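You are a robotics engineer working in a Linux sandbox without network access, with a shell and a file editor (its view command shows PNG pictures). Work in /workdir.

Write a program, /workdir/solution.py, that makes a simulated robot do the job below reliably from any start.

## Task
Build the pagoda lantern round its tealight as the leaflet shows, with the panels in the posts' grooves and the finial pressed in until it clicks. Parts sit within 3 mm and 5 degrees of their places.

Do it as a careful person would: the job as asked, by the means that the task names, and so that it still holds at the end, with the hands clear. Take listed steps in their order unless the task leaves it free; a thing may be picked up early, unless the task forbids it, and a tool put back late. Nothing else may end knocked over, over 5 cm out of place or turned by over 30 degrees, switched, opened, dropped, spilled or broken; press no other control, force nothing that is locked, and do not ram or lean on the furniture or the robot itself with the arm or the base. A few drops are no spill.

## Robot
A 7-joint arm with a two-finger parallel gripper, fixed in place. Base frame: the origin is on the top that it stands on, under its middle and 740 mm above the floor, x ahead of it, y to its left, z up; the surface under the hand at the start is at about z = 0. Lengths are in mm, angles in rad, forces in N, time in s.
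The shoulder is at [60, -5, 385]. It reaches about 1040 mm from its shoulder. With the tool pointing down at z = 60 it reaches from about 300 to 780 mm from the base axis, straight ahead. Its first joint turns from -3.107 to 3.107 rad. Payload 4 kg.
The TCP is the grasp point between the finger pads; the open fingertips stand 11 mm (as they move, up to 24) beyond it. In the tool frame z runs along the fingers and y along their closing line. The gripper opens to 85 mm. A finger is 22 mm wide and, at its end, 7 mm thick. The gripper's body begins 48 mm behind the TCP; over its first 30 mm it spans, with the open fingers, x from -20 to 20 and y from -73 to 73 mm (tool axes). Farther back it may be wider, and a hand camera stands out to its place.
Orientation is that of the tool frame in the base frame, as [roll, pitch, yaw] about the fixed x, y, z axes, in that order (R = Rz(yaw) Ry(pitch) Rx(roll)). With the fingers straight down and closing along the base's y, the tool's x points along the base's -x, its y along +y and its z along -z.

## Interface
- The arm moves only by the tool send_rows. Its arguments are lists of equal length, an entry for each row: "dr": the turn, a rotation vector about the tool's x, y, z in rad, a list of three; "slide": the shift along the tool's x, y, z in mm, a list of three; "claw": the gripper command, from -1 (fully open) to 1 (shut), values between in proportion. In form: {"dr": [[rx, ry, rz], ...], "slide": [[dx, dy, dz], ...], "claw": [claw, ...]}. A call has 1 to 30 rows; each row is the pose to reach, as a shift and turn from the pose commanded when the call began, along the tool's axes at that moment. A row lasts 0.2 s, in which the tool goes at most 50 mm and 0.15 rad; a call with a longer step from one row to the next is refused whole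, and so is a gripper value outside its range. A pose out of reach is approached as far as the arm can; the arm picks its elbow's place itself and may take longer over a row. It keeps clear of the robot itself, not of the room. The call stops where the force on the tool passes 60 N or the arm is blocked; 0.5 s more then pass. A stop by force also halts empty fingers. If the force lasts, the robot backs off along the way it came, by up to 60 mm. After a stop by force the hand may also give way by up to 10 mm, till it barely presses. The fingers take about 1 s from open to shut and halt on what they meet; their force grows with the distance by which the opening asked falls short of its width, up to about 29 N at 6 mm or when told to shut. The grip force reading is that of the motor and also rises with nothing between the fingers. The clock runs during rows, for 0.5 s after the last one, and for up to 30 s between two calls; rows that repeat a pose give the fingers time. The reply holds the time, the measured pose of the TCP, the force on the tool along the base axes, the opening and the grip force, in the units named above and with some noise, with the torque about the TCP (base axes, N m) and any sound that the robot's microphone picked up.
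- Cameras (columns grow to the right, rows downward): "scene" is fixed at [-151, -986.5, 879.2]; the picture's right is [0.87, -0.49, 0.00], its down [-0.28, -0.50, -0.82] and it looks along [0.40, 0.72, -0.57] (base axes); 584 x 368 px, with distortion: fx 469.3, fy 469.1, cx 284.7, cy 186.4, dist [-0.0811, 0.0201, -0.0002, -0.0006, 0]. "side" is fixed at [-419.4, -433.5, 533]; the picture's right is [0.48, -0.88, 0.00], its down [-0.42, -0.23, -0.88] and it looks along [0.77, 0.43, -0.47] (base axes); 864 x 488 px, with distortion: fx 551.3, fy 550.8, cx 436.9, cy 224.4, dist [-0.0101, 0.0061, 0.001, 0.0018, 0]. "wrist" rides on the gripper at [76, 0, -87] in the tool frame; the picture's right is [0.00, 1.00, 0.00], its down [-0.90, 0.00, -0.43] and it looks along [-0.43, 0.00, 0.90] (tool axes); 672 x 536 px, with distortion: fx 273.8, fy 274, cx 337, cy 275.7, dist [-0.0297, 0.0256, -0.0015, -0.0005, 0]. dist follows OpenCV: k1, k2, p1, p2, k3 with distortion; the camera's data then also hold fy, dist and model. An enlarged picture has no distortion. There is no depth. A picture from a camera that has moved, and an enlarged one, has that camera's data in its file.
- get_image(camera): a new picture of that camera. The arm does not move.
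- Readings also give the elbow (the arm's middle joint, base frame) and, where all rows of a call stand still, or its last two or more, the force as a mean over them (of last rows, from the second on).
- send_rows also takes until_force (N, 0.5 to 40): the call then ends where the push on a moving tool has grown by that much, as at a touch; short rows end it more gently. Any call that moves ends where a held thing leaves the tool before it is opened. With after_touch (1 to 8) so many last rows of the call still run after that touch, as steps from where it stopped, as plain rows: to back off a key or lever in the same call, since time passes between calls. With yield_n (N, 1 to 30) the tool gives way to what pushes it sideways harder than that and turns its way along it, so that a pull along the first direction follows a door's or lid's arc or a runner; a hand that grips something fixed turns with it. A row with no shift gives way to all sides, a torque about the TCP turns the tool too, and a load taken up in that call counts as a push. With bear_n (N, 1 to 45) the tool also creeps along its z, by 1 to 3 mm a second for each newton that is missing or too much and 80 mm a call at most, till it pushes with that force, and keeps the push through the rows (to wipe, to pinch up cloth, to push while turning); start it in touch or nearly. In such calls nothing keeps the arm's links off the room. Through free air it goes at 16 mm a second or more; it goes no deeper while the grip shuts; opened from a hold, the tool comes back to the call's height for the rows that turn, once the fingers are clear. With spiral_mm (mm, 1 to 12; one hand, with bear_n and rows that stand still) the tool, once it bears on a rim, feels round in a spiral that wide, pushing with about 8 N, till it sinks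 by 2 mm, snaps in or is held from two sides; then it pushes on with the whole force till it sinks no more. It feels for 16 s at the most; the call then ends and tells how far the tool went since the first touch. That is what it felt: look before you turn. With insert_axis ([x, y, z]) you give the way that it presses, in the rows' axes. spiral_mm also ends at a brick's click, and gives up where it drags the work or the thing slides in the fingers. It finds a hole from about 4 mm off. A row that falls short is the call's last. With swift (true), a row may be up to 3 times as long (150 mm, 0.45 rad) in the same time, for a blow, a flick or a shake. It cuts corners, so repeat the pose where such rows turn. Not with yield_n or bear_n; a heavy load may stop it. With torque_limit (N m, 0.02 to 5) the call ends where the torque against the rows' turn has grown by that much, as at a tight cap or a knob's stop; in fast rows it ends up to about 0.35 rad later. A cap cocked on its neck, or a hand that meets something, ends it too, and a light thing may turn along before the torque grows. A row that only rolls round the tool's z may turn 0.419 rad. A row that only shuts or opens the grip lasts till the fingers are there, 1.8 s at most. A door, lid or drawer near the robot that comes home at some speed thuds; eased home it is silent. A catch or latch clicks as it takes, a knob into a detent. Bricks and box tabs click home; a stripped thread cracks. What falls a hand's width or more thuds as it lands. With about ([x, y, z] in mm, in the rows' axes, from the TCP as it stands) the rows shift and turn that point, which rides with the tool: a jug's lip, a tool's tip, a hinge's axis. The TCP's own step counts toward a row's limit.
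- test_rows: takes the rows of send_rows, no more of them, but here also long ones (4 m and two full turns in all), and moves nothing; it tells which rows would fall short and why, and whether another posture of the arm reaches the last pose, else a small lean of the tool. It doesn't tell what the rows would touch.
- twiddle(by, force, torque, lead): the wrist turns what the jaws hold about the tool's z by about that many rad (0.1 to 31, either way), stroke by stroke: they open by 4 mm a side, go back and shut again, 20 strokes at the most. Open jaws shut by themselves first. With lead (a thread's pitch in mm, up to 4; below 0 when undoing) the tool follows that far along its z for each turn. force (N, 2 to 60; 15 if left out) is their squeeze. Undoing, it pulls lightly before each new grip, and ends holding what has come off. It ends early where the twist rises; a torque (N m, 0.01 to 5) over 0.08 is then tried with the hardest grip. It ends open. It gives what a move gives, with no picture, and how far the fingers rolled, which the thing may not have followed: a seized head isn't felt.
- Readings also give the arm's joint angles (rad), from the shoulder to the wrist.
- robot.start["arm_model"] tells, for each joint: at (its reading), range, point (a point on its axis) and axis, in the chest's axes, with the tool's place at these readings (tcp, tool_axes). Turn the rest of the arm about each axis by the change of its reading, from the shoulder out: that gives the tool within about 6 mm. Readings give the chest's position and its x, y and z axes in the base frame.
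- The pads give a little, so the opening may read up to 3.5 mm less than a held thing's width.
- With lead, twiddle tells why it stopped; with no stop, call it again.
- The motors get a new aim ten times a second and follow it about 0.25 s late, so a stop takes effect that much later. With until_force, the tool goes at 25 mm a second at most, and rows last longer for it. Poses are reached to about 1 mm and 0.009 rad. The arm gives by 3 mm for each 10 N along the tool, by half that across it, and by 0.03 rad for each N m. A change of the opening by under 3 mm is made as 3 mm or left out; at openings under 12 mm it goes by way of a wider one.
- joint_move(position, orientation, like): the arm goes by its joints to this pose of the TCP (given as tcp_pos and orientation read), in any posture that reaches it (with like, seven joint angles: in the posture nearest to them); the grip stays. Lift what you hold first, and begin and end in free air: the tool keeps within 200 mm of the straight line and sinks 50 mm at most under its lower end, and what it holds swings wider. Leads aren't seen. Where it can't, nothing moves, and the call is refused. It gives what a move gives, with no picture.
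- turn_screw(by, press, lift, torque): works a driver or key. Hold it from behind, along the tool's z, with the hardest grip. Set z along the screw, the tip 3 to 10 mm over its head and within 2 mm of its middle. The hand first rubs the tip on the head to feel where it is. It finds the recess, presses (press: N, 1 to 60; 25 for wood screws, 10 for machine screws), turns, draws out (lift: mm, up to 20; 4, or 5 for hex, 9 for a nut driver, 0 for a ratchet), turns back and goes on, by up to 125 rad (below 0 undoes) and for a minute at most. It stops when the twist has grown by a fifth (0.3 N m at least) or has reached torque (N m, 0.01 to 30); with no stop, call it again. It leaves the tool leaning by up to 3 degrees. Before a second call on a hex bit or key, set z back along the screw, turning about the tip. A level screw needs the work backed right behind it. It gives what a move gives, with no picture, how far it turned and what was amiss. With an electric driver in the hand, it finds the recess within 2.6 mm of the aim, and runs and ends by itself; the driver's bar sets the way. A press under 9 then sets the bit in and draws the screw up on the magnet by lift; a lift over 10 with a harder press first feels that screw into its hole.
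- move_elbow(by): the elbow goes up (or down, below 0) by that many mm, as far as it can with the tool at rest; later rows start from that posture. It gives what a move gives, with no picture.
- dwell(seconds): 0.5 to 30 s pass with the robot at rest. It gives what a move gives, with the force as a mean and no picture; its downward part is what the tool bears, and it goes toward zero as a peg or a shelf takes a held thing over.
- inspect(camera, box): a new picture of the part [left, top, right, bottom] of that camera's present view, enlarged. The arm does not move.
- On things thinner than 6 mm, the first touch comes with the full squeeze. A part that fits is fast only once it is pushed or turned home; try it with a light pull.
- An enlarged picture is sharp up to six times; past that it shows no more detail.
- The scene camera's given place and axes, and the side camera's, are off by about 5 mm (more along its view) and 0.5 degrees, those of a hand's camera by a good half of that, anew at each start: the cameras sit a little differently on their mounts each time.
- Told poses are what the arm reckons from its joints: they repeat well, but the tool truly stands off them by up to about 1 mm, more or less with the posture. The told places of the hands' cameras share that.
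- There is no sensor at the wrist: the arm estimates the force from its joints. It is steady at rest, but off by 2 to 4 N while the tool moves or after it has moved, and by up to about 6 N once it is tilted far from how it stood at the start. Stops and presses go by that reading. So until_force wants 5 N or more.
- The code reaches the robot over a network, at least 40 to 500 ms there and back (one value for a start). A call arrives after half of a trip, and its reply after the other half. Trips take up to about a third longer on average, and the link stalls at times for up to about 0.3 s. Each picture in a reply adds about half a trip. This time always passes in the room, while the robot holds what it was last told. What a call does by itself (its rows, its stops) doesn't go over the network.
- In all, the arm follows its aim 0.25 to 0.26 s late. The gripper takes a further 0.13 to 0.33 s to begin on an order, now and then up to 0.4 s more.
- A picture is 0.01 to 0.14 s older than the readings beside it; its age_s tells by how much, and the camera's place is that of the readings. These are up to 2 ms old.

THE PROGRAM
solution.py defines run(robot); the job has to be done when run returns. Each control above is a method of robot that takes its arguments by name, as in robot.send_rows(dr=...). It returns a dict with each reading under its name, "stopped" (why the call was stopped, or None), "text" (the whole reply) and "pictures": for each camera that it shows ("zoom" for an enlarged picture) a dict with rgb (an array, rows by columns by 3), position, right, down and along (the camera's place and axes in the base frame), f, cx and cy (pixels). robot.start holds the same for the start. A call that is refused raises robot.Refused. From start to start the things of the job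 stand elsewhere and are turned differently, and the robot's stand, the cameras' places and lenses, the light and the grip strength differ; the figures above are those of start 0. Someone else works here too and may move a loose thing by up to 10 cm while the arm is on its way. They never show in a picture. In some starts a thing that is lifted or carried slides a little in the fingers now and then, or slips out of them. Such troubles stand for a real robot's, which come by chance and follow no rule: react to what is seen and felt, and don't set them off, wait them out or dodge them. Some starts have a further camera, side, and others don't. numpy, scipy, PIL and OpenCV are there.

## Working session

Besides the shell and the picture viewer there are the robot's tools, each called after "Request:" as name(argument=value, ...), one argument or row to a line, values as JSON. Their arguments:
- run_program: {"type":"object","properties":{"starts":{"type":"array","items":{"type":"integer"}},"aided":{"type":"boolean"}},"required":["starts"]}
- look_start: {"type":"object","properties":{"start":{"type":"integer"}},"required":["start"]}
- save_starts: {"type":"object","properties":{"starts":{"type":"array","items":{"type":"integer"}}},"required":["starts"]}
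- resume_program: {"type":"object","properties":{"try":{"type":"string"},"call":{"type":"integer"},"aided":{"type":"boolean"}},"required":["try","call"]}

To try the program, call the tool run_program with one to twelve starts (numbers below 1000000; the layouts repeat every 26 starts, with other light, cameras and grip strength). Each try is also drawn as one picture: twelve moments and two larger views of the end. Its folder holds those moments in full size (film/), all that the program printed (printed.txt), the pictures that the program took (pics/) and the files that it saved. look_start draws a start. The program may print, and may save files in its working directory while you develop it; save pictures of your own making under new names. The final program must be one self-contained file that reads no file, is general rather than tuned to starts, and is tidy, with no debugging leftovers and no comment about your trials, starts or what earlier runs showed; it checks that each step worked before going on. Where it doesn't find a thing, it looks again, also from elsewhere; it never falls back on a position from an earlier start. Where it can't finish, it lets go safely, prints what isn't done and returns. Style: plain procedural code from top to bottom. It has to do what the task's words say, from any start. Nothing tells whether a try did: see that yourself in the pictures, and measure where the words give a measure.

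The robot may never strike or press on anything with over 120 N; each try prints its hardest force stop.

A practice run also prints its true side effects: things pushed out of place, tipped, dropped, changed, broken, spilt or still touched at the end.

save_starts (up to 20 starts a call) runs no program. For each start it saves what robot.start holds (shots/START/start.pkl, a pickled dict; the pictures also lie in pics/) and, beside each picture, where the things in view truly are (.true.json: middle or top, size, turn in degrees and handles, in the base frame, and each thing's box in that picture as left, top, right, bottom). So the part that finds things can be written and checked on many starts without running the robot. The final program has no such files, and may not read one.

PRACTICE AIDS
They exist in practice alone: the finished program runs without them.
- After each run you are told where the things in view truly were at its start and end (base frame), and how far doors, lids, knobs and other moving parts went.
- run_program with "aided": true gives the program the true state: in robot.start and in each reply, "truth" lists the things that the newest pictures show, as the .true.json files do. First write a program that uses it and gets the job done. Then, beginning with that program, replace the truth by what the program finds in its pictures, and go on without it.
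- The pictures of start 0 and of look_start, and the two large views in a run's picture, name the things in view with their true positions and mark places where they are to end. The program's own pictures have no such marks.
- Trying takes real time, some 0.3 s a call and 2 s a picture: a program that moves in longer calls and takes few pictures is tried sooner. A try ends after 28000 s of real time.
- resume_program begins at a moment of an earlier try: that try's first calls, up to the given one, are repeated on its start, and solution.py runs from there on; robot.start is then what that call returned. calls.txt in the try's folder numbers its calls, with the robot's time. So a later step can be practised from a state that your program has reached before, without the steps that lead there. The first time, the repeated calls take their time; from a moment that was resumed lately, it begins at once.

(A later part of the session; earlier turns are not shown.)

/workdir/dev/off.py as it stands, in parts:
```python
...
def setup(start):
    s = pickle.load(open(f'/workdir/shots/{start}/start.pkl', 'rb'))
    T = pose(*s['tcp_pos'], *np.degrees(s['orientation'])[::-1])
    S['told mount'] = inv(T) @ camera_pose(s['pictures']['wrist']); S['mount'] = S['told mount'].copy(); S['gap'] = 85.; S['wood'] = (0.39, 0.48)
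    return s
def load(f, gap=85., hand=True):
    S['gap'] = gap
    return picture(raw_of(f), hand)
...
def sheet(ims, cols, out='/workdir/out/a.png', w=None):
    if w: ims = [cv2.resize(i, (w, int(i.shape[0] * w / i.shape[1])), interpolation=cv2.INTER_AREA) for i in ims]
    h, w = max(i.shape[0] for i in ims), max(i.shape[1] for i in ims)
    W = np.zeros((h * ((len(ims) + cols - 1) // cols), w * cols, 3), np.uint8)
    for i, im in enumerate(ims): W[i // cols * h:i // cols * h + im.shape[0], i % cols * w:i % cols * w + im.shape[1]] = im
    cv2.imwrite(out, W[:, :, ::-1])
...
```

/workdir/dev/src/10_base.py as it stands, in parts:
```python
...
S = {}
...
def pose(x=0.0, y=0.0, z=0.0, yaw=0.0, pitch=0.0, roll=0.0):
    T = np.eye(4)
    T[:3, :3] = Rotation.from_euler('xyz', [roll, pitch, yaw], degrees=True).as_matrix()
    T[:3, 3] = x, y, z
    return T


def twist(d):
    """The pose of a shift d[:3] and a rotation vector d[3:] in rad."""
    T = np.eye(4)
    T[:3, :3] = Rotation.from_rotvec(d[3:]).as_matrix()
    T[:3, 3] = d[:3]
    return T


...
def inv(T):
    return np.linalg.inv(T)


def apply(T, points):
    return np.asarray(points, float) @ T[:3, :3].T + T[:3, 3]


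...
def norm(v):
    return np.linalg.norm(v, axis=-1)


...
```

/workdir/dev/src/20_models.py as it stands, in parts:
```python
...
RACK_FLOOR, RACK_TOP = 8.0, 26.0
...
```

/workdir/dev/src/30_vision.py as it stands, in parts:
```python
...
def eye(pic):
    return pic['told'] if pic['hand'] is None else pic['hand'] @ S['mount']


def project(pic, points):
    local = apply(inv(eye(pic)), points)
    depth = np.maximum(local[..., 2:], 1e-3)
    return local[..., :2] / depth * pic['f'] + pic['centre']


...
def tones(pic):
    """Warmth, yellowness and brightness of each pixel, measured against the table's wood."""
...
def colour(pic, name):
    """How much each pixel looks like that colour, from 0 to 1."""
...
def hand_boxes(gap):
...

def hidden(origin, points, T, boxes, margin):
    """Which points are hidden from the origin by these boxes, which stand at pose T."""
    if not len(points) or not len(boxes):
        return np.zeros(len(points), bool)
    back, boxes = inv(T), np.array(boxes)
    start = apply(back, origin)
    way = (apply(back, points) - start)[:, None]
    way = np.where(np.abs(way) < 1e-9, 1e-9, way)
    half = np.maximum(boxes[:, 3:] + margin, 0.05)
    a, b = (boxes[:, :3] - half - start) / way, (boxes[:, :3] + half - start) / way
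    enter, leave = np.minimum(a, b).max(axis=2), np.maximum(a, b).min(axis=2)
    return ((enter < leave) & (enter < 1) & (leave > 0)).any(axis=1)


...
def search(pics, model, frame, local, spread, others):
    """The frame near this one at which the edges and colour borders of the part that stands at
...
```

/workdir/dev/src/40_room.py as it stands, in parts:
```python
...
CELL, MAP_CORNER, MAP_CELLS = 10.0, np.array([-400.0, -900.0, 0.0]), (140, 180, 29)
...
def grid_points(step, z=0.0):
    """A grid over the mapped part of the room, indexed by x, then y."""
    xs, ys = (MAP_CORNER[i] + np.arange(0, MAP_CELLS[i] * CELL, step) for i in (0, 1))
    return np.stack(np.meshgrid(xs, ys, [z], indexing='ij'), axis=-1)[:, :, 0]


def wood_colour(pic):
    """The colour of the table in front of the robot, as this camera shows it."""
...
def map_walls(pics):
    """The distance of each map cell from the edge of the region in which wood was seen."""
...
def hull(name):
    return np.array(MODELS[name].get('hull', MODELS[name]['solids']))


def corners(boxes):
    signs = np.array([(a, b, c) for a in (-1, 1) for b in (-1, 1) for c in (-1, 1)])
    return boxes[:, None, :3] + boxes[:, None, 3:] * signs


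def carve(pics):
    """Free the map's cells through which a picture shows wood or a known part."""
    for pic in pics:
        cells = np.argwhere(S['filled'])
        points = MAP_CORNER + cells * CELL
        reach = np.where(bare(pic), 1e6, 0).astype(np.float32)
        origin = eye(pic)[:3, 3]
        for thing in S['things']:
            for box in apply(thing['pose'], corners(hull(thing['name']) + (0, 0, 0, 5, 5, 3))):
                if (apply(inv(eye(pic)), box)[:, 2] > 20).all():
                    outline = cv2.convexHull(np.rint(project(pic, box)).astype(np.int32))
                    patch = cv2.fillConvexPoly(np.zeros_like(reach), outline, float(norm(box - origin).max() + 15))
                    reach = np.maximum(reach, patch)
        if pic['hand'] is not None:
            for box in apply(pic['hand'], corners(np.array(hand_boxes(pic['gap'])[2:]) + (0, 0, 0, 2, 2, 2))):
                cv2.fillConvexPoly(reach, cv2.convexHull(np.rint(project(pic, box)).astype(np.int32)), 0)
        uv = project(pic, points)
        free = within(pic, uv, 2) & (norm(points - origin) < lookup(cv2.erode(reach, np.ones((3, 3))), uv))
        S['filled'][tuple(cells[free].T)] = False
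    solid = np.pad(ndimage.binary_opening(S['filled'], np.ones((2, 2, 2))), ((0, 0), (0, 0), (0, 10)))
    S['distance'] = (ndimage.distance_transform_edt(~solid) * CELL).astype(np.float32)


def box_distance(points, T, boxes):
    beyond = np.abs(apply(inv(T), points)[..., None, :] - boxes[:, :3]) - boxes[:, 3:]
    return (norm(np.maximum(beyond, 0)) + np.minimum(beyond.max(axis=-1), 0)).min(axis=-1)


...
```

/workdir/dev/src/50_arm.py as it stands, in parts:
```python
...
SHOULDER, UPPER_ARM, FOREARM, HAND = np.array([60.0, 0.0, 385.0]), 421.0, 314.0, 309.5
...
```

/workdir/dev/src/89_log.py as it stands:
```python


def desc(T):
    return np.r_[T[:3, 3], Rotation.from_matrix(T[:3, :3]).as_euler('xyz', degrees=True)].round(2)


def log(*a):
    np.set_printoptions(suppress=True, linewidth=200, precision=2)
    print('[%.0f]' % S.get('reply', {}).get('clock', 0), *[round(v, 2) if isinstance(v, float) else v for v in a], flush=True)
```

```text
truly, at the end (base frame, mm): lantern plinth middle [412.0, 248.0, 12.0], turned 164.0 degrees; battery tealight middle [311.0, -203.0, 17.0], turned -49.0 degrees; grooved post middle [775.0, 287.0, 66.0], turned -135.0 degrees; fretwork panel middle [651.0, 390.0, 57.0], turned -135.0 degrees; grooved post middle [737.0, 249.0, 66.0], turned -135.0 degrees; fretwork panel middle [572.0, 310.0, 57.0], turned -135.0 degrees; grooved post middle [699.0, 211.0, 66.0], turned -135.0 degrees; fretwork panel middle [708.0, 333.0, 57.0], turned -135.0 degrees; grooved post middle [660.0, 173.0, 66.0], turned -135.0 degrees; fretwork panel middle [629.0, 254.0, 57.0], turned -135.0 degrees; large roof middle [525.0, -132.0, 27.0], turned 46.0 degrees; upper storey middle [453.0, -265.0, 25.0], turned -178.0 degrees; small roof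 middle [141.0, -335.0, 23.0], turned -147.0 degrees; brass finial middle [267.0, -161.0, 10.0], turned -137.0 degrees; leaflet middle [795.0, 68.0, 133.0], turned -136.0 degrees
[8] survey [-74.98 360.51 379.1    0.42 -22.     0.44] [-0.969, -0.105, 0.321, 2.124, 0.047, 0.733, -0.037] 8.0
[12] survey [ -0.25 321.4  379.5   -0.18 -21.89   0.04] [-0.305, -0.19, -0.239, 2.185, -0.091, 0.763, 0.11] 11.8
[19] survey [ 74.96 319.76 382.2    0.09 -22.17   0.01] [1.34, -0.202, 0.033, 2.194, 0.007, 0.764, -0.003] 18.9
[22] survey [ 62.   540.81 380.6   -0.26 -21.89   0.1 ] [1.169, 0.319, 0.119, 1.632, -0.056, 0.81, 0.051] 21.5
[27] survey [ 19.94 539.77 380.3    0.11 -22.     0.07] [0.354, 0.319, 0.016, 1.634, -0.014, 0.805, 0.017] 26.8
[30] survey [-20.   541.01 378.     0.58 -22.12   0.  ] [-0.171, 0.323, 0.255, 1.642, -0.15, 0.805, 0.133] 30.0
[35] survey [-62.05 538.87 382.2   -0.26 -22.12   0.26] [-1.065, 0.314, 0.026, 1.634, -0.007, 0.806, 0.012] 35.4
[35] wood (np.float64(0.28547024726867676), np.float64(0.324005126953125))
[46] calibration view [413.94 247.99   4.82  -0.2    0.15 163.72] 1.0 [0.403, 0.803, -0.309, 1.913, 0.469, 0.497, -0.428]
[50] calibration view [411.48 250.7    4.42   0.01   0.11 163.74] 1.0 [0.222, 0.899, -0.691, 1.951, 1.08, 0.7, 0.99]
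[53] calibration view [413.54 248.9    4.64  -0.08   0.11 163.74] 1.0 [-0.276, 1.21, -0.981, 1.696, 0.675, 0.866, 1.491]
[62] calibration view [410.54 248.67   4.4   -0.02   0.03 163.76] 1.0 [1.283, 0.97, 0.534, 1.731, -0.068, 0.726, -1.993]
[64] calibration view [410.97 246.48   4.57  -0.01   0.19 163.69] 1.0 [0.604, 0.757, 0.094, 1.963, -0.379, 0.417, -1.583]
[69] calibration view [415.02 248.51   4.54  -0.16   0.1  163.72] 1.0 [0.428, 0.956, -0.316, 1.546, 0.307, 0.958, -0.244]
[69] mount [-1.4  -0.97  4.59] [-0.04 -0.03  0.15] plinth [412.13 248.45   0.14  -0.06   0.12 163.58] misfit [[-0.37 -0.03 -0.99  1.42 -0.65  0.32]
 [-0.14  1.35  0.65 -0.43 -0.76 -0.37]
 [-1.39 -0.64  0.56 -0.34 -0.22 -0.05]
 [ 0.65  0.89  2.16  0.22  1.57 -0.64]
 [ 0.11 -0.64 -0.32 -0.78  0.11  0.93]
 [ 1.03 -0.73 -2.28  0.31 -0.31 -0.14]]

start 23: the program ran to its end; ended at 55 s after 24 calls; force stops 0; side effects: none; picture: runs/009_start23/film.png
truly, at the start (base frame, mm): lantern plinth middle [376.0, -138.0, 12.0], turned -147.0 degrees; battery tealight middle [226.0, -119.0, 17.0], turned -31.0 degrees; grooved post middle [570.0, -351.0, 66.0], turned 135.0 degrees; fretwork panel middle [672.0, -227.0, 57.0], turned 135.0 degrees; grooved post middle [532.0, -313.0, 66.0], turned 135.0 degrees; fretwork panel middle [593.0, -148.0, 57.0], turned 135.0 degrees; grooved post middle [494.0, -274.0, 66.0], turned 135.0 degrees; fretwork panel middle [616.0, -284.0, 57.0], turned 135.0 degrees; grooved post middle [455.0, -236.0, 66.0], turned 135.0 degrees; fretwork panel middle [537.0, -204.0, 57.0], turned 135.0 degrees; large roof middle [306.0, 148.0, 27.0], turned 145.0 degrees; upper storey middle [-4.0, 308.0, 25.0], turned 73.0 degrees; small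 roof middle [158.0, 376.0, 23.0], turned 105.0 degrees; brass finial middle [142.0, 64.0, 10.0], turned 81.0 degrees; leaflet middle [387.0, -456.0, 133.0], turned 138.0 degrees
truly, at the end (base frame, mm): lantern plinth middle [376.0, -138.0, 12.0], turned -147.0 degrees; battery tealight middle [226.0, -119.0, 17.0], turned -31.0 degrees; grooved post middle [570.0, -351.0, 66.0], turned 135.0 degrees; fretwork panel middle [672.0, -227.0, 57.0], turned 135.0 degrees; grooved post middle [532.0, -313.0, 66.0], turned 135.0 degrees; fretwork panel middle [593.0, -148.0, 57.0], turned 135.0 degrees; grooved post middle [494.0, -274.0, 66.0], turned 135.0 degrees; fretwork panel middle [616.0, -284.0, 57.0], turned 135.0 degrees; grooved post middle [455.0, -236.0, 66.0], turned 135.0 degrees; fretwork panel middle [537.0, -204.0, 57.0], turned 135.0 degrees; large roof middle [306.0, 148.0, 27.0], turned 145.0 degrees; upper storey middle [-4.0, 308.0, 25.0], turned 73.0 degrees; small roof middle [158.0, 376.0, 23.0], turned 105.0 degrees; brass finial middle [142.0, 64.0, 10.0], turned 81.0 degrees; leaflet middle [387.0, -456.0, 133.0], turned 138.0 degrees
[6] survey [-74.85 360.43 380.4   -0.27 -21.66  -0.19] [-1.161, -0.093, 0.131, 2.11, 0.033, 0.747, -0.037] 6.1
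[11] survey [  0.02 319.1  380.1   -0.22 -22.12   0.21] [-0.101, -0.199, -0.08, 2.196, -0.031, 0.757, 0.044] 10.8
[17] survey [ 74.94 320.2  382.4    0.14 -22.29  -0.29] [1.269, -0.201, -0.023, 2.192, -0.019, 0.761, 0.023] 17.4
[21] survey [ 62.03 540.31 380.3   -0.04 -21.89   0.12] [1.119, 0.319, 0.054, 1.63, -0.03, 0.808, 0.031] 20.6
[26] survey [ 20.12 540.7  380.7    0.28 -22.17  -0.06] [0.356, 0.319, 0.016, 1.634, -0.019, 0.803, 0.019] 26.5
[30] survey [-20.08 539.93 379.8    0.04 -22.    -0.12] [-0.159, 0.319, 0.264, 1.641, -0.14, 0.81, 0.119] 29.8
[36] survey [-61.83 541.07 380.     0.03 -21.89   0.02] [-1.065, 0.323, 0.024, 1.628, -0.016, 0.808, 0.016] 36.1
[36] wood (np.float64(0.24173974990844727), np.float64(0.31484031677246094))
[48] calibration view [ 372.54 -138.54   -1.58   -0.14   -0.02 -146.99] 0.92 [-0.164, 0.906, -0.393, 1.88, 0.852, 1.016, 0.152]
[55] calibration view [ 377.66 -138.18   -3.93    0.08    0.1  -146.81] 1.0 [0.414, 0.808, 0.44, 1.876, 0.223, 0.892, -2.372]

start 24: the program ran to its end; ended at 67 s after 32 calls; force stops 0; side effects: none; picture: runs/009_start24/film.png
truly, at the start (base frame, mm): lantern plinth middle [512.0, 59.0, 12.0], turned -162.0 degrees; battery tealight middle [344.0, -34.0, 17.0], turned 2.0 degrees; grooved post middle [570.0, -351.0, 66.0], turned 135.0 degrees; fretwork panel middle [672.0, -227.0, 57.0], turned 135.0 degrees; grooved post middle [532.0, -313.0, 66.0], turned 135.0 degrees; fretwork panel middle [593.0, -148.0, 57.0], turned 135.0 degrees; grooved post middle [494.0, -274.0, 66.0], turned 135.0 degrees; fretwork panel middle [616.0, -284.0, 57.0], turned 135.0 degrees; grooved post middle [455.0, -236.0, 66.0], turned 135.0 degrees; fretwork panel middle [537.0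, -204.0, 57.0], turned 135.0 degrees; large roof middle [203.0, 227.0, 27.0], turned 134.0 degrees; upper storey middle [199.0, -105.0, 25.0], turned -170.0 degrees; small roof middle [103.0, 431.0, 23.0], turned 106.0 degrees; brass finial middle [304.0, 151.0, 10.0], turned -117.0 degrees; leaflet middle [366.0, -459.0, 133.0], turned 122.0 degrees
truly, at the end (base frame, mm): lantern plinth middle [443.0, 56.0, 12.0], turned -162.0 degrees; battery tealight middle [344.0, -34.0, 17.0], turned 2.0 degrees; grooved post middle [570.0, -351.0, 66.0], turned 135.0 degrees; fretwork panel middle [672.0, -227.0, 57.0], turned 135.0 degrees; grooved post middle [532.0, -313.0, 66.0], turned 135.0 degrees; fretwork panel middle [593.0, -148.0, 57.0], turned 135.0 degrees; grooved post middle [494.0, -274.0, 66.0], turned 135.0 degrees; fretwork panel middle [616.0, -284.0, 57.0], turned 135.0 degrees; grooved post middle [455.0, -236.0, 66.0], turned 135.0 degrees; fretwork panel middle [537.0, -204.0, 57.0], turned 135.0 degrees; large roof middle [203.0, 227.0, 27.0], turned 134.0 degrees; upper storey middle [199.0, -105.0, 25.0], turned -170.0 degrees; small roof middle [103.0, 431.0, 23.0], turned 106.0 degrees; brass finial middle [304.0, 151.0, 10.0], turned -117.0 degrees
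[6] survey [-74.96 358.89 380.7   -0.22 -22.12  -0.08] [-1.018, -0.11, 0.262, 2.124, 0.061, 0.738, -0.065] 5.6
[10] survey [ -0.14 320.6  380.2   -0.07 -21.77  -0.09] [-0.363, -0.195, -0.283, 2.183, -0.115, 0.77, 0.14] 9.7
[17] survey [ 75.07 318.56 379.2   -0.05 -21.83   0.09] [1.325, -0.197, 0.016, 2.197, 0.003, 0.759, 0.002] 16.9
[20] survey [ 62.06 540.39 380.8    0.08 -22.17  -0.15] [1.192, 0.318, 0.154, 1.637, -0.082, 0.805, 0.07] 19.9
[26] survey [ 20.16 541.06 381.5   -0.25 -21.89   0.28] [0.346, 0.323, -0.009, 1.623, 0.012, 0.813, -0.003] 25.8
[29] survey [-20.02 539.6  380.2   -0.03 -21.77   0.01] [-0.176, 0.321, 0.237, 1.637, -0.122, 0.815, 0.105] 28.8
[36] survey [-61.83 540.98 379.4    0.08 -22.12  -0.3 ] [-1.066, 0.321, 0.024, 1.635, -0.017, 0.801, 0.012] 35.6
[36] wood (np.float64(0.24000048637390137), np.float64(0.32737255096435547))
[44] calibration view [ 505.31   60.42   -0.02   -0.12   -0.18 -161.94] 1.0 [-0.021, 0.817, -0.223, 1.826, 0.326, 0.538, -0.286]
[48] calibration view [ 509.92   59.31   -0.43    0.77   -0.26 -162.03] 0.05 [-0.208, 0.904, -0.62, 1.857, 0.962, 0.698, 1.115]
[51] calibration view [ 507.53   68.95   -3.12    0.28    0.   -162.28] 0.07 [-0.691, 1.19, -0.918, 1.611, 0.59, 0.873, 1.562]
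[60] calibration view [ 501.88   58.89   -0.58   -2.88   -0.72 -161.88] 0.12 [0.806, 1.018, 0.6, 1.644, -0.155, 0.784, -1.904]
[62] calibration view [ 502.33   66.23    6.74   -0.79    0.61 -162.48] 0.08 [0.183, 0.791, 0.18, 1.878, -0.456, 0.499, -1.529]
[67] calibration view [ 504.89   43.59    0.58   -0.95    0.61 -162.41] 0.13 [-0.003, 0.974, -0.229, 1.457, 0.216, 0.995, -0.168]

start 25: the program ran to its end; ended at 52 s after 27 calls; force stops 0; side effects: none; picture: runs/009_start25/film.png
truly, at the start (base frame, mm): lantern plinth middle [271.0, 291.0, 12.0], turned -66.0 degrees; battery tealight middle [274.0, -126.0, 17.0], turned 172.0 degrees; grooved post middle [345.0, 651.0, 66.0], turned -90.0 degrees; fretwork panel middle [185.0, 636.0, 57.0], turned -90.0 degrees; grooved post middle [345.0, 597.0, 66.0], turned -90.0 degrees; fretwork panel middle [185.0, 524.0, 57.0], turned -90.0 degrees; grooved post middle [345.0, 543.0, 66.0], turned -90.0 degrees; fretwork panel middle [265.0, 636.0, 57.0], turned -90.0 degrees; grooved post middle [345.0, 489.0, 66.0], turned -90.0 degrees; fretwork panel middle [265.0, 524.0, 57.0], turned -90.0 degrees; large roof middle [200.0, -1.0, 27.0], turned -91.0 degrees; upper storey middle [404.0, 42.0, 25.0], turned 110.0 degrees; small roof middle [138.0, -237.0, 23.0], turned -80.0 degrees; brass finial middle [309.0, 152.0, 10.0], turned -146.0 degrees
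truly, at the end (base frame, mm): lantern plinth middle [271.0, 291.0, 12.0], turned -66.0 degrees; battery tealight middle [274.0, -126.0, 17.0], turned 172.0 degrees; grooved post middle [345.0, 651.0, 66.0], turned -90.0 degrees; fretwork panel middle [185.0, 636.0, 57.0], turned -90.0 degrees; grooved post middle [345.0, 597.0, 66.0], turned -90.0 degrees; fretwork panel middle [185.0, 524.0, 57.0], turned -90.0 degrees; grooved post middle [345.0, 543.0, 66.0], turned -90.0 degrees; fretwork panel middle [265.0, 636.0, 57.0], turned -90.0 degrees; grooved post middle [345.0, 489.0, 66.0], turned -90.0 degrees; fretwork panel middle [265.0, 524.0, 57.0], turned -90.0 degrees; large roof middle [200.0, -1.0, 27.0], turned -91.0 degrees; upper storey middle [404.0, 42.0, 25.0], turned 110.0 degrees; small roof middle [138.0, -237.0, 23.0], turned -80.0 degrees; brass finial middle [309.0, 152.0, 10.0], turned -146.0 degrees; leaflet middle [523.0, 672.0, 133.0], turned -86.0 degrees
[7] survey [ 75.02 319.56 380.4   -0.06 -22.12  -0.24] [1.045, -0.199, -0.206, 2.19, -0.086, 0.761, 0.099] 6.8
[11] survey [  0.25 320.8  381.5   -0.22 -22.    -0.06] [0.424, -0.22, 0.333, 2.199, 0.15, 0.771, -0.168] 10.7
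[16] survey [-20.03 490.79 380.7   -0.2  -22.    -0.01] [-0.328, 0.211, 0.026, 1.782, -0.005, 0.766, 0.007] 15.5
[19] survey [ 20.02 540.89 380.3   -0.22 -21.89  -0.07] [0.182, 0.335, -0.229, 1.621, 0.126, 0.815, -0.105] 18.6
[24] survey [ 62.12 539.53 380.2   -0.04 -22.12  -0.18] [1.066, 0.319, -0.023, 1.635, 0.014, 0.801, -0.014] 24.0
[24] wood (np.float64(0.30446434020996094), np.float64(0.32571399211883545))
[29] calibration view [268.53 290.96  -2.83   0.12  -0.11 -66.21] 1.0 [0.932, 0.703, -0.007, 2.162, 0.012, 0.276, -0.01]
[33] calibration view [271.67 291.49  -3.1    0.2    0.37 -66.29] 1.0 [0.857, 0.716, -0.236, 2.189, 0.848, 0.326, 1.105]
[36] calibration view [270.09 291.95  -3.2    0.33   0.16 -66.35] 1.0 [0.037, 1.049, -0.791, 1.939, 0.492, 0.634, 1.658]
[45] calibration view [270.28 291.7   -3.94  -0.28   0.03 -66.21] 1.0 [1.869, 1.011, 0.824, 1.983, -0.506, 0.637, -1.614]
[47] calibration view [270.13 293.81  -2.77  -0.22   0.14 -66.18] 1.0 [1.091, 0.712, 0.321, 2.206, -0.935, 0.363, -1.011]
[52] calibration view [268.31 290.5   -2.48   0.11  -0.09 -66.2 ] 1.0 [0.979, 0.827, 0.059, 1.829, -0.063, 0.747, 0.061]
[52] mount [ 1.3   0.26 -3.53] [ 0.05 -0.28 -0.02] plinth [270.05 292.02   0.21   0.03   0.12 -66.32] misfit [[ 0.49  2.63 -1.36  0.09 -0.31 -0.32]
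 [ 0.74 -0.24  1.56 -0.1  -1.61  2.22]
 [ 0.59 -1.94 -0.81 -0.75  1.43  0.16]
 [-2.95  1.53  3.96  0.69  0.53 -3.11]
 [-0.9  -4.12 -0.83 -0.    0.01 -0.49]
 [ 0.81  0.67 -0.45 -0.12 -0.04  0.9 ]]

start 3: the program ran to its end; ended at 73 s after 31 calls; force stops 0; side effects: none; picture: runs/009_start3/film.png
truly, at the start (base frame, mm): lantern plinth middle [428.0, 20.0, 12.0], turned 180.0 degrees; battery tealight middle [133.0, -457.0, 17.0], turned -46.0 degrees; grooved post middle [704.0, 216.0, 66.0], turned -135.0 degrees; fretwork panel middle [581.0, 319.0, 57.0], turned -135.0 degrees; grooved post middle [666.0, 178.0, 66.0], turned -135.0 degrees; fretwork panel middle [501.0, 240.0, 57.0], turned -135.0 degrees; grooved post middle [628.0, 140.0, 66.0], turned -135.0 degrees; fretwork panel middle [637.0, 262.0, 57.0], turned -135.0 degrees; grooved post middle [590.0, 102.0, 66.0], turned -135.0 degrees; fretwork panel middle [558.0, 183.0, 57.0], turned -135.0 degrees; large roof middle [152.0, -187.0, 27.0], turned -131.0 degrees; upper storey middle [361.0, -139.0, 25.0], turned -124.0 degrees; small roof middle [37.0, -332.0, 23.0], turned -38.0 degrees; brass finial middle [206.0, -277.0, 10.0], turned 39.0 degrees; leaflet middle [760.0, -32.0, 133.0], turned -139.0 degrees
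truly, at the end (base frame, mm): lantern plinth middle [428.0, 20.0, 12.0], turned 180.0 degrees; battery tealight middle [133.0, -457.0, 17.0], turned -46.0 degrees; grooved post middle [704.0, 216.0, 66.0], turned -135.0 degrees; fretwork panel middle [581.0, 319.0, 57.0], turned -135.0 degrees; grooved post middle [666.0, 178.0, 66.0], turned -135.0 degrees; fretwork panel middle [501.0, 240.0, 57.0], turned -135.0 degrees; grooved post middle [628.0, 140.0, 66.0], turned -135.0 degrees; fretwork panel middle [637.0, 262.0, 57.0], turned -135.0 degrees; grooved post middle [590.0, 102.0, 66.0], turned -135.0 degrees; fretwork panel middle [558.0, 183.0, 57.0], turned -135.0 degrees; large roof middle [152.0, -187.0, 27.0], turned -131.0 degrees; upper storey middle [361.0, -139.0, 25.0], turned -124.0 degrees; small roof middle [37.0, -332.0, 23.0], turned -38.0 degrees; brass finial middle [206.0, -277.0, 10.0], turned 39.0 degrees; leaflet middle [760.0, -32.0, 133.0], turned -139.0 degrees
[14] survey [ 75.03 319.85 380.1    0.12 -22.     0.1 ] [1.333, -0.197, 0.026, 2.196, 0.002, 0.759, 0.003] 13.9
[21] survey [ -0.09 319.2  381.1    0.36 -22.17   0.15] [0.002, -0.202, 0.016, 2.197, -0.01, 0.759, 0.023] 21.1
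[28] survey [-75.16 359.69 377.9    0.03 -21.77   0.32] [-1.199, -0.093, 0.11, 2.119, 0.016, 0.733, -0.005] 28.2
[31] survey [-61.97 540.72 380.    -0.15 -21.89  -0.16] [-1.114, 0.323, -0.042, 1.628, 0.024, 0.808, -0.021] 31.0
[35] survey [-19.85 538.51 380.8   -0.15 -22.17  -0.16] [-0.578, 0.335, -0.312, 1.632, 0.166, 0.808, -0.14] 34.9
[41] survey [ 20.05 538.02 381.5    0.23 -22.29   0.1 ] [0.335, 0.312, -0.012, 1.642, -0.003, 0.798, 0.009] 41.3
[45] survey [ 61.96 540.68 379.    -0.34 -21.89  -0.08] [0.874, 0.34, -0.283, 1.623, 0.157, 0.812, -0.131] 45.2
[45] wood (np.float64(0.2998054027557373), np.float64(0.35010433197021484))
[51] calibration view [429.8   20.74   1.55  -0.02   0.14 179.92] 0.99 [0.065, 0.323, 0.023, 2.292, -0.047, 0.265, 0.052]
[56] calibration view [426.14  20.84   1.28   0.1   -0.04 179.88] 1.0 [-0.035, 0.723, -0.232, 2.155, 0.77, 0.34, 1.185]
[60] calibration view [427.25  21.14   1.86   0.04   0.02 179.92] 1.0 [-0.871, 0.948, -0.672, 2.175, 0.461, 0.22, 1.241]
[70] calibration view [428.97  18.84   1.9    0.06   0.13 179.93] 1.0 [0.934, 0.991, 0.757, 1.946, -0.387, 0.637, -1.73]
[73] calibration view [428.31  17.62   1.11   0.13   0.06 179.9 ] 1.0 [0.106, 0.703, 0.194, 2.18, -0.752, 0.314, -1.187]
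[73] mount [0.93 0.88 1.97] [-0.04  0.03  0.08] plinth [428.06  19.76  -0.07   0.06   0.06 179.84] misfit [[ 2.18 -1.55  0.84  0.39 -0.59 -0.04]
 [-0.64 -0.51 -1.08 -0.78  0.16  0.41]
 [-0.78  0.51  0.19 -0.47  0.22  0.08]
 [-0.07  1.46 -0.    0.87 -0.82 -0.28]
 [-0.07  0.05  0.03  0.05  0.78 -0.15]]

start 8: the program ran to its end; ended at 64 s after 31 calls; force stops 0; side effects: none; picture: runs/009_start8/film.png
truly, at the start (base frame, mm): lantern plinth middle [448.0, 142.0, 12.0], turned 130.0 degrees; battery tealight middle [300.0, -233.0, 17.0], turned -52.0 degrees; grooved post middle [704.0, 287.0, 66.0], turned -135.0 degrees; fretwork panel middle [581.0, 390.0, 57.0], turned -135.0 degrees; grooved post middle [666.0, 249.0, 66.0], turned -135.0 degrees; fretwork panel middle [501.0, 310.0, 57.0], turned -135.0 degrees; grooved post middle [628.0, 211.0, 66.0], turned -135.0 degrees; fretwork panel middle [637.0, 333.0, 57.0], turned -135.0 degrees; grooved post middle [590.0, 173.0, 66.0], turned -135.0 degrees; fretwork panel middle [558.0, 254.0, 57.0], turned -135.0 degrees; large roof middle [337.0, -58.0, 27.0], turned -49.0 degrees; upper storey middle [184.0, -133.0, 25.0], turned 60.0 degrees; small roof middle [49.0, -315.0, 23.0], turned -110.0 degrees; brass finial middle [250.0, 50.0, 10.0], turned -123.0 degrees
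truly, at the end (base frame, mm): lantern plinth middle [448.0, 142.0, 12.0], turned 130.0 degrees; battery tealight middle [300.0, -233.0, 17.0], turned -52.0 degrees; grooved post middle [704.0, 287.0, 66.0], turned -135.0 degrees; fretwork panel middle [581.0, 390.0, 57.0], turned -135.0 degrees; grooved post middle [666.0, 249.0, 66.0], turned -135.0 degrees; fretwork panel middle [501.0, 310.0, 57.0], turned -135.0 degrees; grooved post middle [628.0, 211.0, 66.0], turned -135.0 degrees; fretwork panel middle [637.0, 333.0, 57.0], turned -135.0 degrees; grooved post middle [590.0, 173.0, 66.0], turned -135.0 degrees; fretwork panel middle [558.0, 254.0, 57.0], turned -135.0 degrees; large roof middle [337.0, -58.0, 27.0], turned -49.0 degrees; upper storey middle [184.0, -133.0, 25.0], turned 60.0 degrees; small roof middle [49.0, -315.0, 23.0], turned -110.0 degrees; brass finial middle [250.0, 50.0, 10.0], turned -123.0 degrees; leaflet middle [734.0, 65.0, 133.0], turned -120.0 degrees
[6] survey [ 74.79 319.71 380.6    0.14 -21.89  -0.15] [1.215, -0.194, -0.065, 2.19, -0.035, 0.763, 0.044] 5.9
[12] survey [  0.32 320.61 379.4    0.08 -22.23  -0.02] [0.007, -0.195, 0.007, 2.199, -0.002, 0.75, 0.005] 12.3
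[19] survey [-75.15 359.81 379.8    0.23 -21.77   0.08] [-1.288, -0.091, 0.031, 2.112, -0.003, 0.742, 0.01] 18.8
[21] survey [-61.95 540.15 380.3   -0.05 -22.    -0.05] [-1.11, 0.321, -0.035, 1.63, 0.016, 0.806, -0.012] 21.2
[25] survey [-20.01 540.01 380.    -0.37 -22.    -0.16] [-0.564, 0.339, -0.295, 1.625, 0.166, 0.812, -0.14] 24.9
[30] survey [ 20.08 538.44 381.4    0.34 -22.52   0.09] [0.333, 0.312, -0.012, 1.644, -0.005, 0.794, 0.01] 30.4
[34] survey [ 61.99 541.44 379.8   -0.39 -21.77  -0.23] [0.878, 0.344, -0.281, 1.616, 0.159, 0.819, -0.134] 33.9
[34] wood (np.float64(0.27057981491088867), np.float64(0.3443775177001953))
[40] calibration view [444.69 138.92   0.24   0.26   0.05 130.56] 1.0 [0.321, 0.756, -0.038, 1.979, 0.051, 0.41, -0.044]
[44] calibration view [451.06 140.81   0.53  -0.15   0.42 130.55] 1.0 [0.14, 0.794, -0.398, 2.005, 0.827, 0.497, 1.178]
[47] calibration view [450.59 140.55  -1.06  -0.17   0.37 130.49] 0.98 [-0.487, 1.093, -0.805, 1.768, 0.473, 0.735, 1.658]
[56] calibration view [444.55 144.89  -1.23  -0.04  -0.37 130.46] 1.0 [1.176, 1.035, 0.775, 1.798, -0.391, 0.733, -1.709]
[59] calibration view [445.11 145.5    0.89  -0.09  -0.28 130.53] 0.93 [0.532, 0.763, 0.36, 2.03, -0.78, 0.475, -1.21]
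[64] calibration view [444.42 138.88   1.22   0.36   0.03 130.65] 1.0 [0.358, 0.894, 0.016, 1.634, -0.016, 0.876, 0.014]
[64] mount [-1.46 -1.99 -1.58] [ 0.33 -0.19  0.05] plinth [447.09 142.03   0.43  -0.01   0.04 130.42] misfit [[ 0.34  0.88  0.49  1.57  0.27 -0.03]
 [ 0.9  -0.81  0.37 -0.51 -1.33  0.38]
 [-0.53  1.21 -0.18  0.45  0.49 -0.38]
 [-0.21  1.    0.81  0.31  0.38  0.48]
 [ 0.13 -1.7  -1.76 -1.1  -0.18  0.78]
 [-0.59 -0.74 -0.28 -0.59  0.08 -1.35]]
```

```bash
cd /workdir
python3 - <<'EOF'
p='dev/src/89_log.py'; s=open(p).read()
s=s.replace("flush=True)","file=open('log.txt', 'a'), flush=True)")
open(p,'w').write(s)
p='dev/src/30_vision.py'; s=open(p).read()
s=s.replace('''def hidden(origin''','''def corners(boxes):
    signs = np.array([(a, b, c) for a in (-1, 1) for b in (-1, 1) for c in (-1, 1)])
    return boxes[:, None, :3] + boxes[:, None, 3:] * signs


def fill_box(image, pic, box, value):
    """Paint a box, given by its corners, into an image of the picture's size."""
    if (apply(inv(eye(pic)), box)[:, 2] > 5).all():
        cv2.fillConvexPoly(image, cv2.convexHull(np.rint(project(pic, box)).astype(np.int32)), float(value))
    return image


def unmasked(pic):
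    """1 where the picture shows the room and 0 where it shows the hand."""
    mask = np.ones(pic['rgb'].shape[:2], np.float32)
    if pic['hand'] is not None:
        for box in apply(pic['hand'], corners(np.array(hand_boxes(pic['gap'])[1:]) + (0, 0, 0, 2, 2, 2))):
            fill_box(mask, pic, box, 0)
    return mask


def hidden(origin''')
open(p,'w').write(s)
p='dev/src/40_room.py'; s=open(p).read()
i=s.index('def corners('); j=s.index('def carve(')
s=s[:i]+s[j:]
i=s.index("                if (apply(inv(eye(pic)), box)[:, 2] > 20).all():"); j=s.index("        uv = project(pic, points)\n        free")
s=s[:i]+"                reach = np.maximum(reach, fill_box(np.zeros_like(reach), pic, box, norm(box - origin).max() + 15))\n        reach *= unmasked(pic)\n"+s[j:]
open(p,'w').write(s)
EOF
cat > dev/src/55_spot.py <<'EOF'


# ---------------------------------------------------------------- finding parts in wide pictures
# How a part may rest: its pose, how far a turn changes its looks, and a level slice through it
# as its colour, its height, the half sizes of its outline and those of a hole in it.

RESTS = {
    'plinth': [(pose(), 90, 'pale', 24, (68, 68), (15, 15))],
    'tealight': [(pose(), 0, 'pale', 15, (17, 17), (0, 0))],
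    'post': [(pose(z=RACK_FLOOR), 0, 'navy', 105, (8, 8), (0, 0))],
    'panel': [(pose(z=RACK_FLOOR), 180, 'pale', 102, (39, 3), (0, 0))],
    'large roof': [(pose(), 90, 'blue', 16, (78, 78), (27, 27))],
    'upper storey': [(pose(), 90, 'pale', 48, (21, 21), (0, 0))],
    'small roof': [(pose(), 90, 'blue', 14, (52, 52), (12, 12))],
    'finial': [(pose(-21.2, 0, 16.7, pitch=105), 180, 'gold', 10, (17, 8), (0, 0))]}
SLICE = 2.0


def level_slice(pics, paint, z):
    """How much each place at that height shows the colour, as a mean over the pictures."""
    size = int(MAP_CELLS[1] * CELL / SLICE), int(MAP_CELLS[0] * CELL / SLICE)
    total, count = np.zeros(size[::-1], np.float32), np.zeros(size[::-1], np.float32)
    plane = np.array([[0, SLICE, MAP_CORNER[0]], [SLICE, 0, MAP_CORNER[1]], [0, 0, z], [0, 0, 1]])
    for pic in pics:
        lens = np.array([[pic['f'], 0, pic['centre'][0]], [0, pic['f'], pic['centre'][1]], [0, 0, 1]])
        to_pixels = lens @ (inv(eye(pic)) @ plane)[:3]
        ahead = np.add.outer(to_pixels[2, 1] * np.arange(size[1]), to_pixels[2, 0] * np.arange(size[0])) + to_pixels[2, 2] > 0
        mask = unmasked(pic)
        both = cv2.warpPerspective(np.dstack([colour(pic, paint) * mask, mask]), to_pixels, size,
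                                   flags=cv2.INTER_LINEAR | cv2.WARP_INVERSE_MAP)
        total += both[..., 0] * ahead
        count += both[..., 1] * ahead
    return np.where(count > 0.5, total / np.maximum(count, 0.5), 0.2).astype(np.float32)


def stencil(outer, hole, yaw):
    reach = int((norm(np.array(outer)) + 14) / SLICE)
    steps = np.arange(-reach, reach + 1) * SLICE
    local = np.abs(np.stack(np.meshgrid(steps, steps, indexing='ij'), axis=-1) @ pose(yaw=yaw)[:2, :2])
    inside = (local <= outer).all(axis=2) & ~(local < hole).all(axis=2)
    around = (local <= np.add(outer, 12)).all(axis=2) & ~inside
    return (inside / inside.sum() - around / around.sum()).astype(np.float32)


def guesses(pics, name, count, near=None, radius=0.0):
    """The poses at which the pictures' colours look most like the part, as (score, pose)."""
    ground = grid_points(SLICE)
    allowed = (norm(ground - SHOULDER * (1, 1, 0)) < 880) & (np.kron(S['walls'], np.ones((5, 5))) > 0)
    if near is not None:
        allowed &= norm(ground[..., :2] - near[:2]) < radius
    for other in S['things']:
        allowed &= box_distance(ground, other['pose'], hull(other['name']) + (0, 0, 0, 0, 0, 200)) > 4
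    found = []
    for rest, period, paint, z, outer, hole in RESTS[name]:
        level = level_slice(pics, paint, z)
        yaws = np.arange(0, max(period, 1), 7.5)
        scores = np.array([cv2.filter2D(level, -1, stencil(outer, hole, yaw)) for yaw in yaws])
        best = np.where(allowed, scores.max(axis=0), 0)
        for _ in range(count):
            i, j = np.unravel_index(best.argmax(), best.shape)
            if best[i, j] > 0.12:
                found.append((float(best[i, j]), pose(*ground[i, j], yaws[scores[:, i, j].argmax()]) @ rest))
            best[norm(ground - ground[i, j]) < max(max(outer), 22)] = 0
    return sorted(found, key=lambda guess: -guess[0])[:count]
EOF
cat > dev/surv.py <<'EOF'
exec(open('/workdir/dev/off.py').read())
import re
def truth_of(layout):
    seen={}
    for d in glob.glob('/workdir/shots/*'):
        if int(d.split('/')[-1])%26==layout:
            for f in glob.glob(d+'/pics/*.true.json'):
                for t in json.load(open(f))['things']: seen[(t['name'],tuple(t['centre']))]=t
    return list(seen.values())
def load_survey(run, n=7, calibrated=True):
    st=int(run.split('start')[-1]); S.clear()
    S.update(claw=-1.0, held=None, things=[], racks=[], filled=np.ones(MAP_CELLS, bool))
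    setup(st)
    txt=open(run+'/printed.txt').read()
    m=re.search(r'mount \[(.*?)\] \[(.*?)\]',txt)
    if m and calibrated: S['mount']=S['told mount']@twist(np.r_[np.array(m[1].split(),float),np.radians(np.array(m[2].split(),float))])
    fixed=[load(run+'/pics/000_'+c,hand=False) for c in ('scene',)]
    for p in fixed: p['wood']=wood_colour(p)
    pics=[load(f[:-4]) for f in sorted(glob.glob(run+'/pics/*_wrist.png'))[1:n+1]]
    S['wood']=tuple(np.median([wood_colour(p) for p in pics],axis=0))
    map_walls(fixed+pics)
    return fixed,pics,truth_of(st%26)
RUNS=['runs/008_start0']+sorted(glob.glob('runs/009_*'))
EOF
cat > dev/t8.py <<'EOF'
exec(open('dev/surv.py').read())
for run in RUNS:
    fixed,pics,truth=load_survey(run); t0=time.time(); out=[]
    for name,n in (('large roof',1),('small roof',1),('plinth',1),('post',4),('panel',4),('upper storey',1),('tealight',1),('finial',1)):
        g=guesses(pics,name,n+3); tr=np.array([t['centre'][:2] for t in truth if name in t['name']]).reshape(-1,2)
        d=[norm(tr-apply(T,(0,0,22))[:2]).min() if len(tr) else -1 for _,T in g]
        out.append(name[:5]+':'+' '.join('%d%s'%(100*s,'*' if e<9 else '') for (s,_),e in zip(g,d)))
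        S['things']+=[dict(name=name,pose=T) for (_,T),e in zip(g,d) if 0<=e<9]
    print(run[-7:],'%.0fs'%(time.time()-t0),' | '.join(out))
EOF
python3 dev/t8.py
```

```text
_start0 6s large: | small: | plint:76* 41 40 35 | post:55* 42* 31* 20 19 18 15 | panel:52 50 50 48 48 48 47 | upper:71* 51 50 50 | teali:58 44 42 42 | finia:40* 14 12
_start1 6s large: | small: | plint:53* 44 39 39 | post:56 31 31* 30* 29* 27* 23 | panel:53 53 53 52 42 41 41 | upper:70* 68 52 51 | teali:55 51 50 50 | finia:24* 24 21 12
start11 6s large: | small: | plint:74* 42 31 26 | post:44* 25* 20* 18* 15 14 14 | panel:46 43 40 39 37 37 37 | upper:67* 45 38 37 | teali:51 51 51 51 | finia:57* 13
start12 5s large: | small: | plint:76* 46 39 37 | post:50 37 32 31 29 26 24 | panel:53 52 49 49* 49 48* 48* | upper:75 54 54 52 | teali:55 50 49 49 | finia:36* 28 21 16
start17 6s large: | small: | plint:48* 47 41 34 | post:46 33* 33* 26* 22 20 20 | panel:51 51 50 47 46 46 44 | upper:77 75* 51 49 | teali:64* 53 45 44 | finia:29* 13
start21 6s large: | small: | plint:82* 52 44 38 | post:61* 51 44* 34* 25* 17 16 | panel:51 51 46 45 45 45 44 | upper:82 75* 47 47 | teali:52 47 45 43* | finia:44* 26 24 16
start22 9s large:13* | small: | plint:81* 44 37 30 | post:32* 32* 31* 31* 21 20 18 | panel:54 53 53 51 51 50 48 | upper:78* 54 53 49 | teali:46 46 43 38 | finia:37* 14
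start23 9s large:12* | small: | plint:66* 42 36 27 | post:56 32* 28 27 23* 20* 18 | panel:49 49 48 48 48 43 42 | upper:83 59* 47 45 | teali:62 46 46 45 | finia:46 43 43 39
start24 5s large: | small: | plint:76* 44 43 39 | post:54 27* 26 23 22 20* 19 | panel:55 53 51 49 49 49 47 | upper:84 53 51 51* | teali:57 46 46 46 | finia:55 46 37 27
start25 5s large: | small: | plint:61* 46 25 22 | post:50* 29 27* 20 19 19 18 | panel:55 49 49 49 47 47 46 | upper:81* 57 52 51 | teali:50 50 47 47 | finia:33* 12
_start3 6s large: | small: | plint:81* 44 42 40 | post:40* 32* 31* 28 28* 25 22 | panel:53 52 52 51 49 48 48 | upper:79* 52 51 49 | teali:47 46 44 38 | finia:53 33* 13 12
_start5 8s large:15* | small: | plint:75* 48 44 30 | post:58 31* 28 28 27 25* 22 | panel:52 51 50 50 48 47 45 | upper:84* 55* 53* 51* | teali:56 54 49 48 | finia:51 51 35 32
_start8 6s large: | small: | plint:78* 49 47 43 | post:40* 36* 27* 23* 22 20 19 | panel:50 50 48 48 48 47 46 | upper:75* 51 51 51 | teali:54 48 45 45 | finia:24* 15 13 12
```

```bash
cd /workdir; cat > dev/t9.py <<'EOF'
exec(open('dev/surv.py').read())
ims=[]
for run,k in (('runs/009_start23',1),('runs/009_start24',2),('runs/009_start12',6)):
    fixed,pics,truth=load_survey(run); p=pics[k]
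    w,y,l=tones(p)
    g=lambda a,lo,hi: cv2.applyColorMap((np.clip((a-lo)/(hi-lo),0,1)*255).astype(np.uint8),cv2.COLORMAP_JET)[:,:,::-1]
    ims+=[p['rgb'].astype(np.uint8), g(w,-1.4,0.2), g(y,-0.3,0.5)]
    print(S['wood'])
sheet(ims,3,w=620)
EOF
python3 dev/t9.py
```

```text
(np.float64(0.24173974990844727), np.float64(0.31484031677246094))
(np.float64(0.24000215530395508), np.float64(0.32738733291625977))
(np.float64(0.27321934700012207), np.float64(0.3372836112976074))
```

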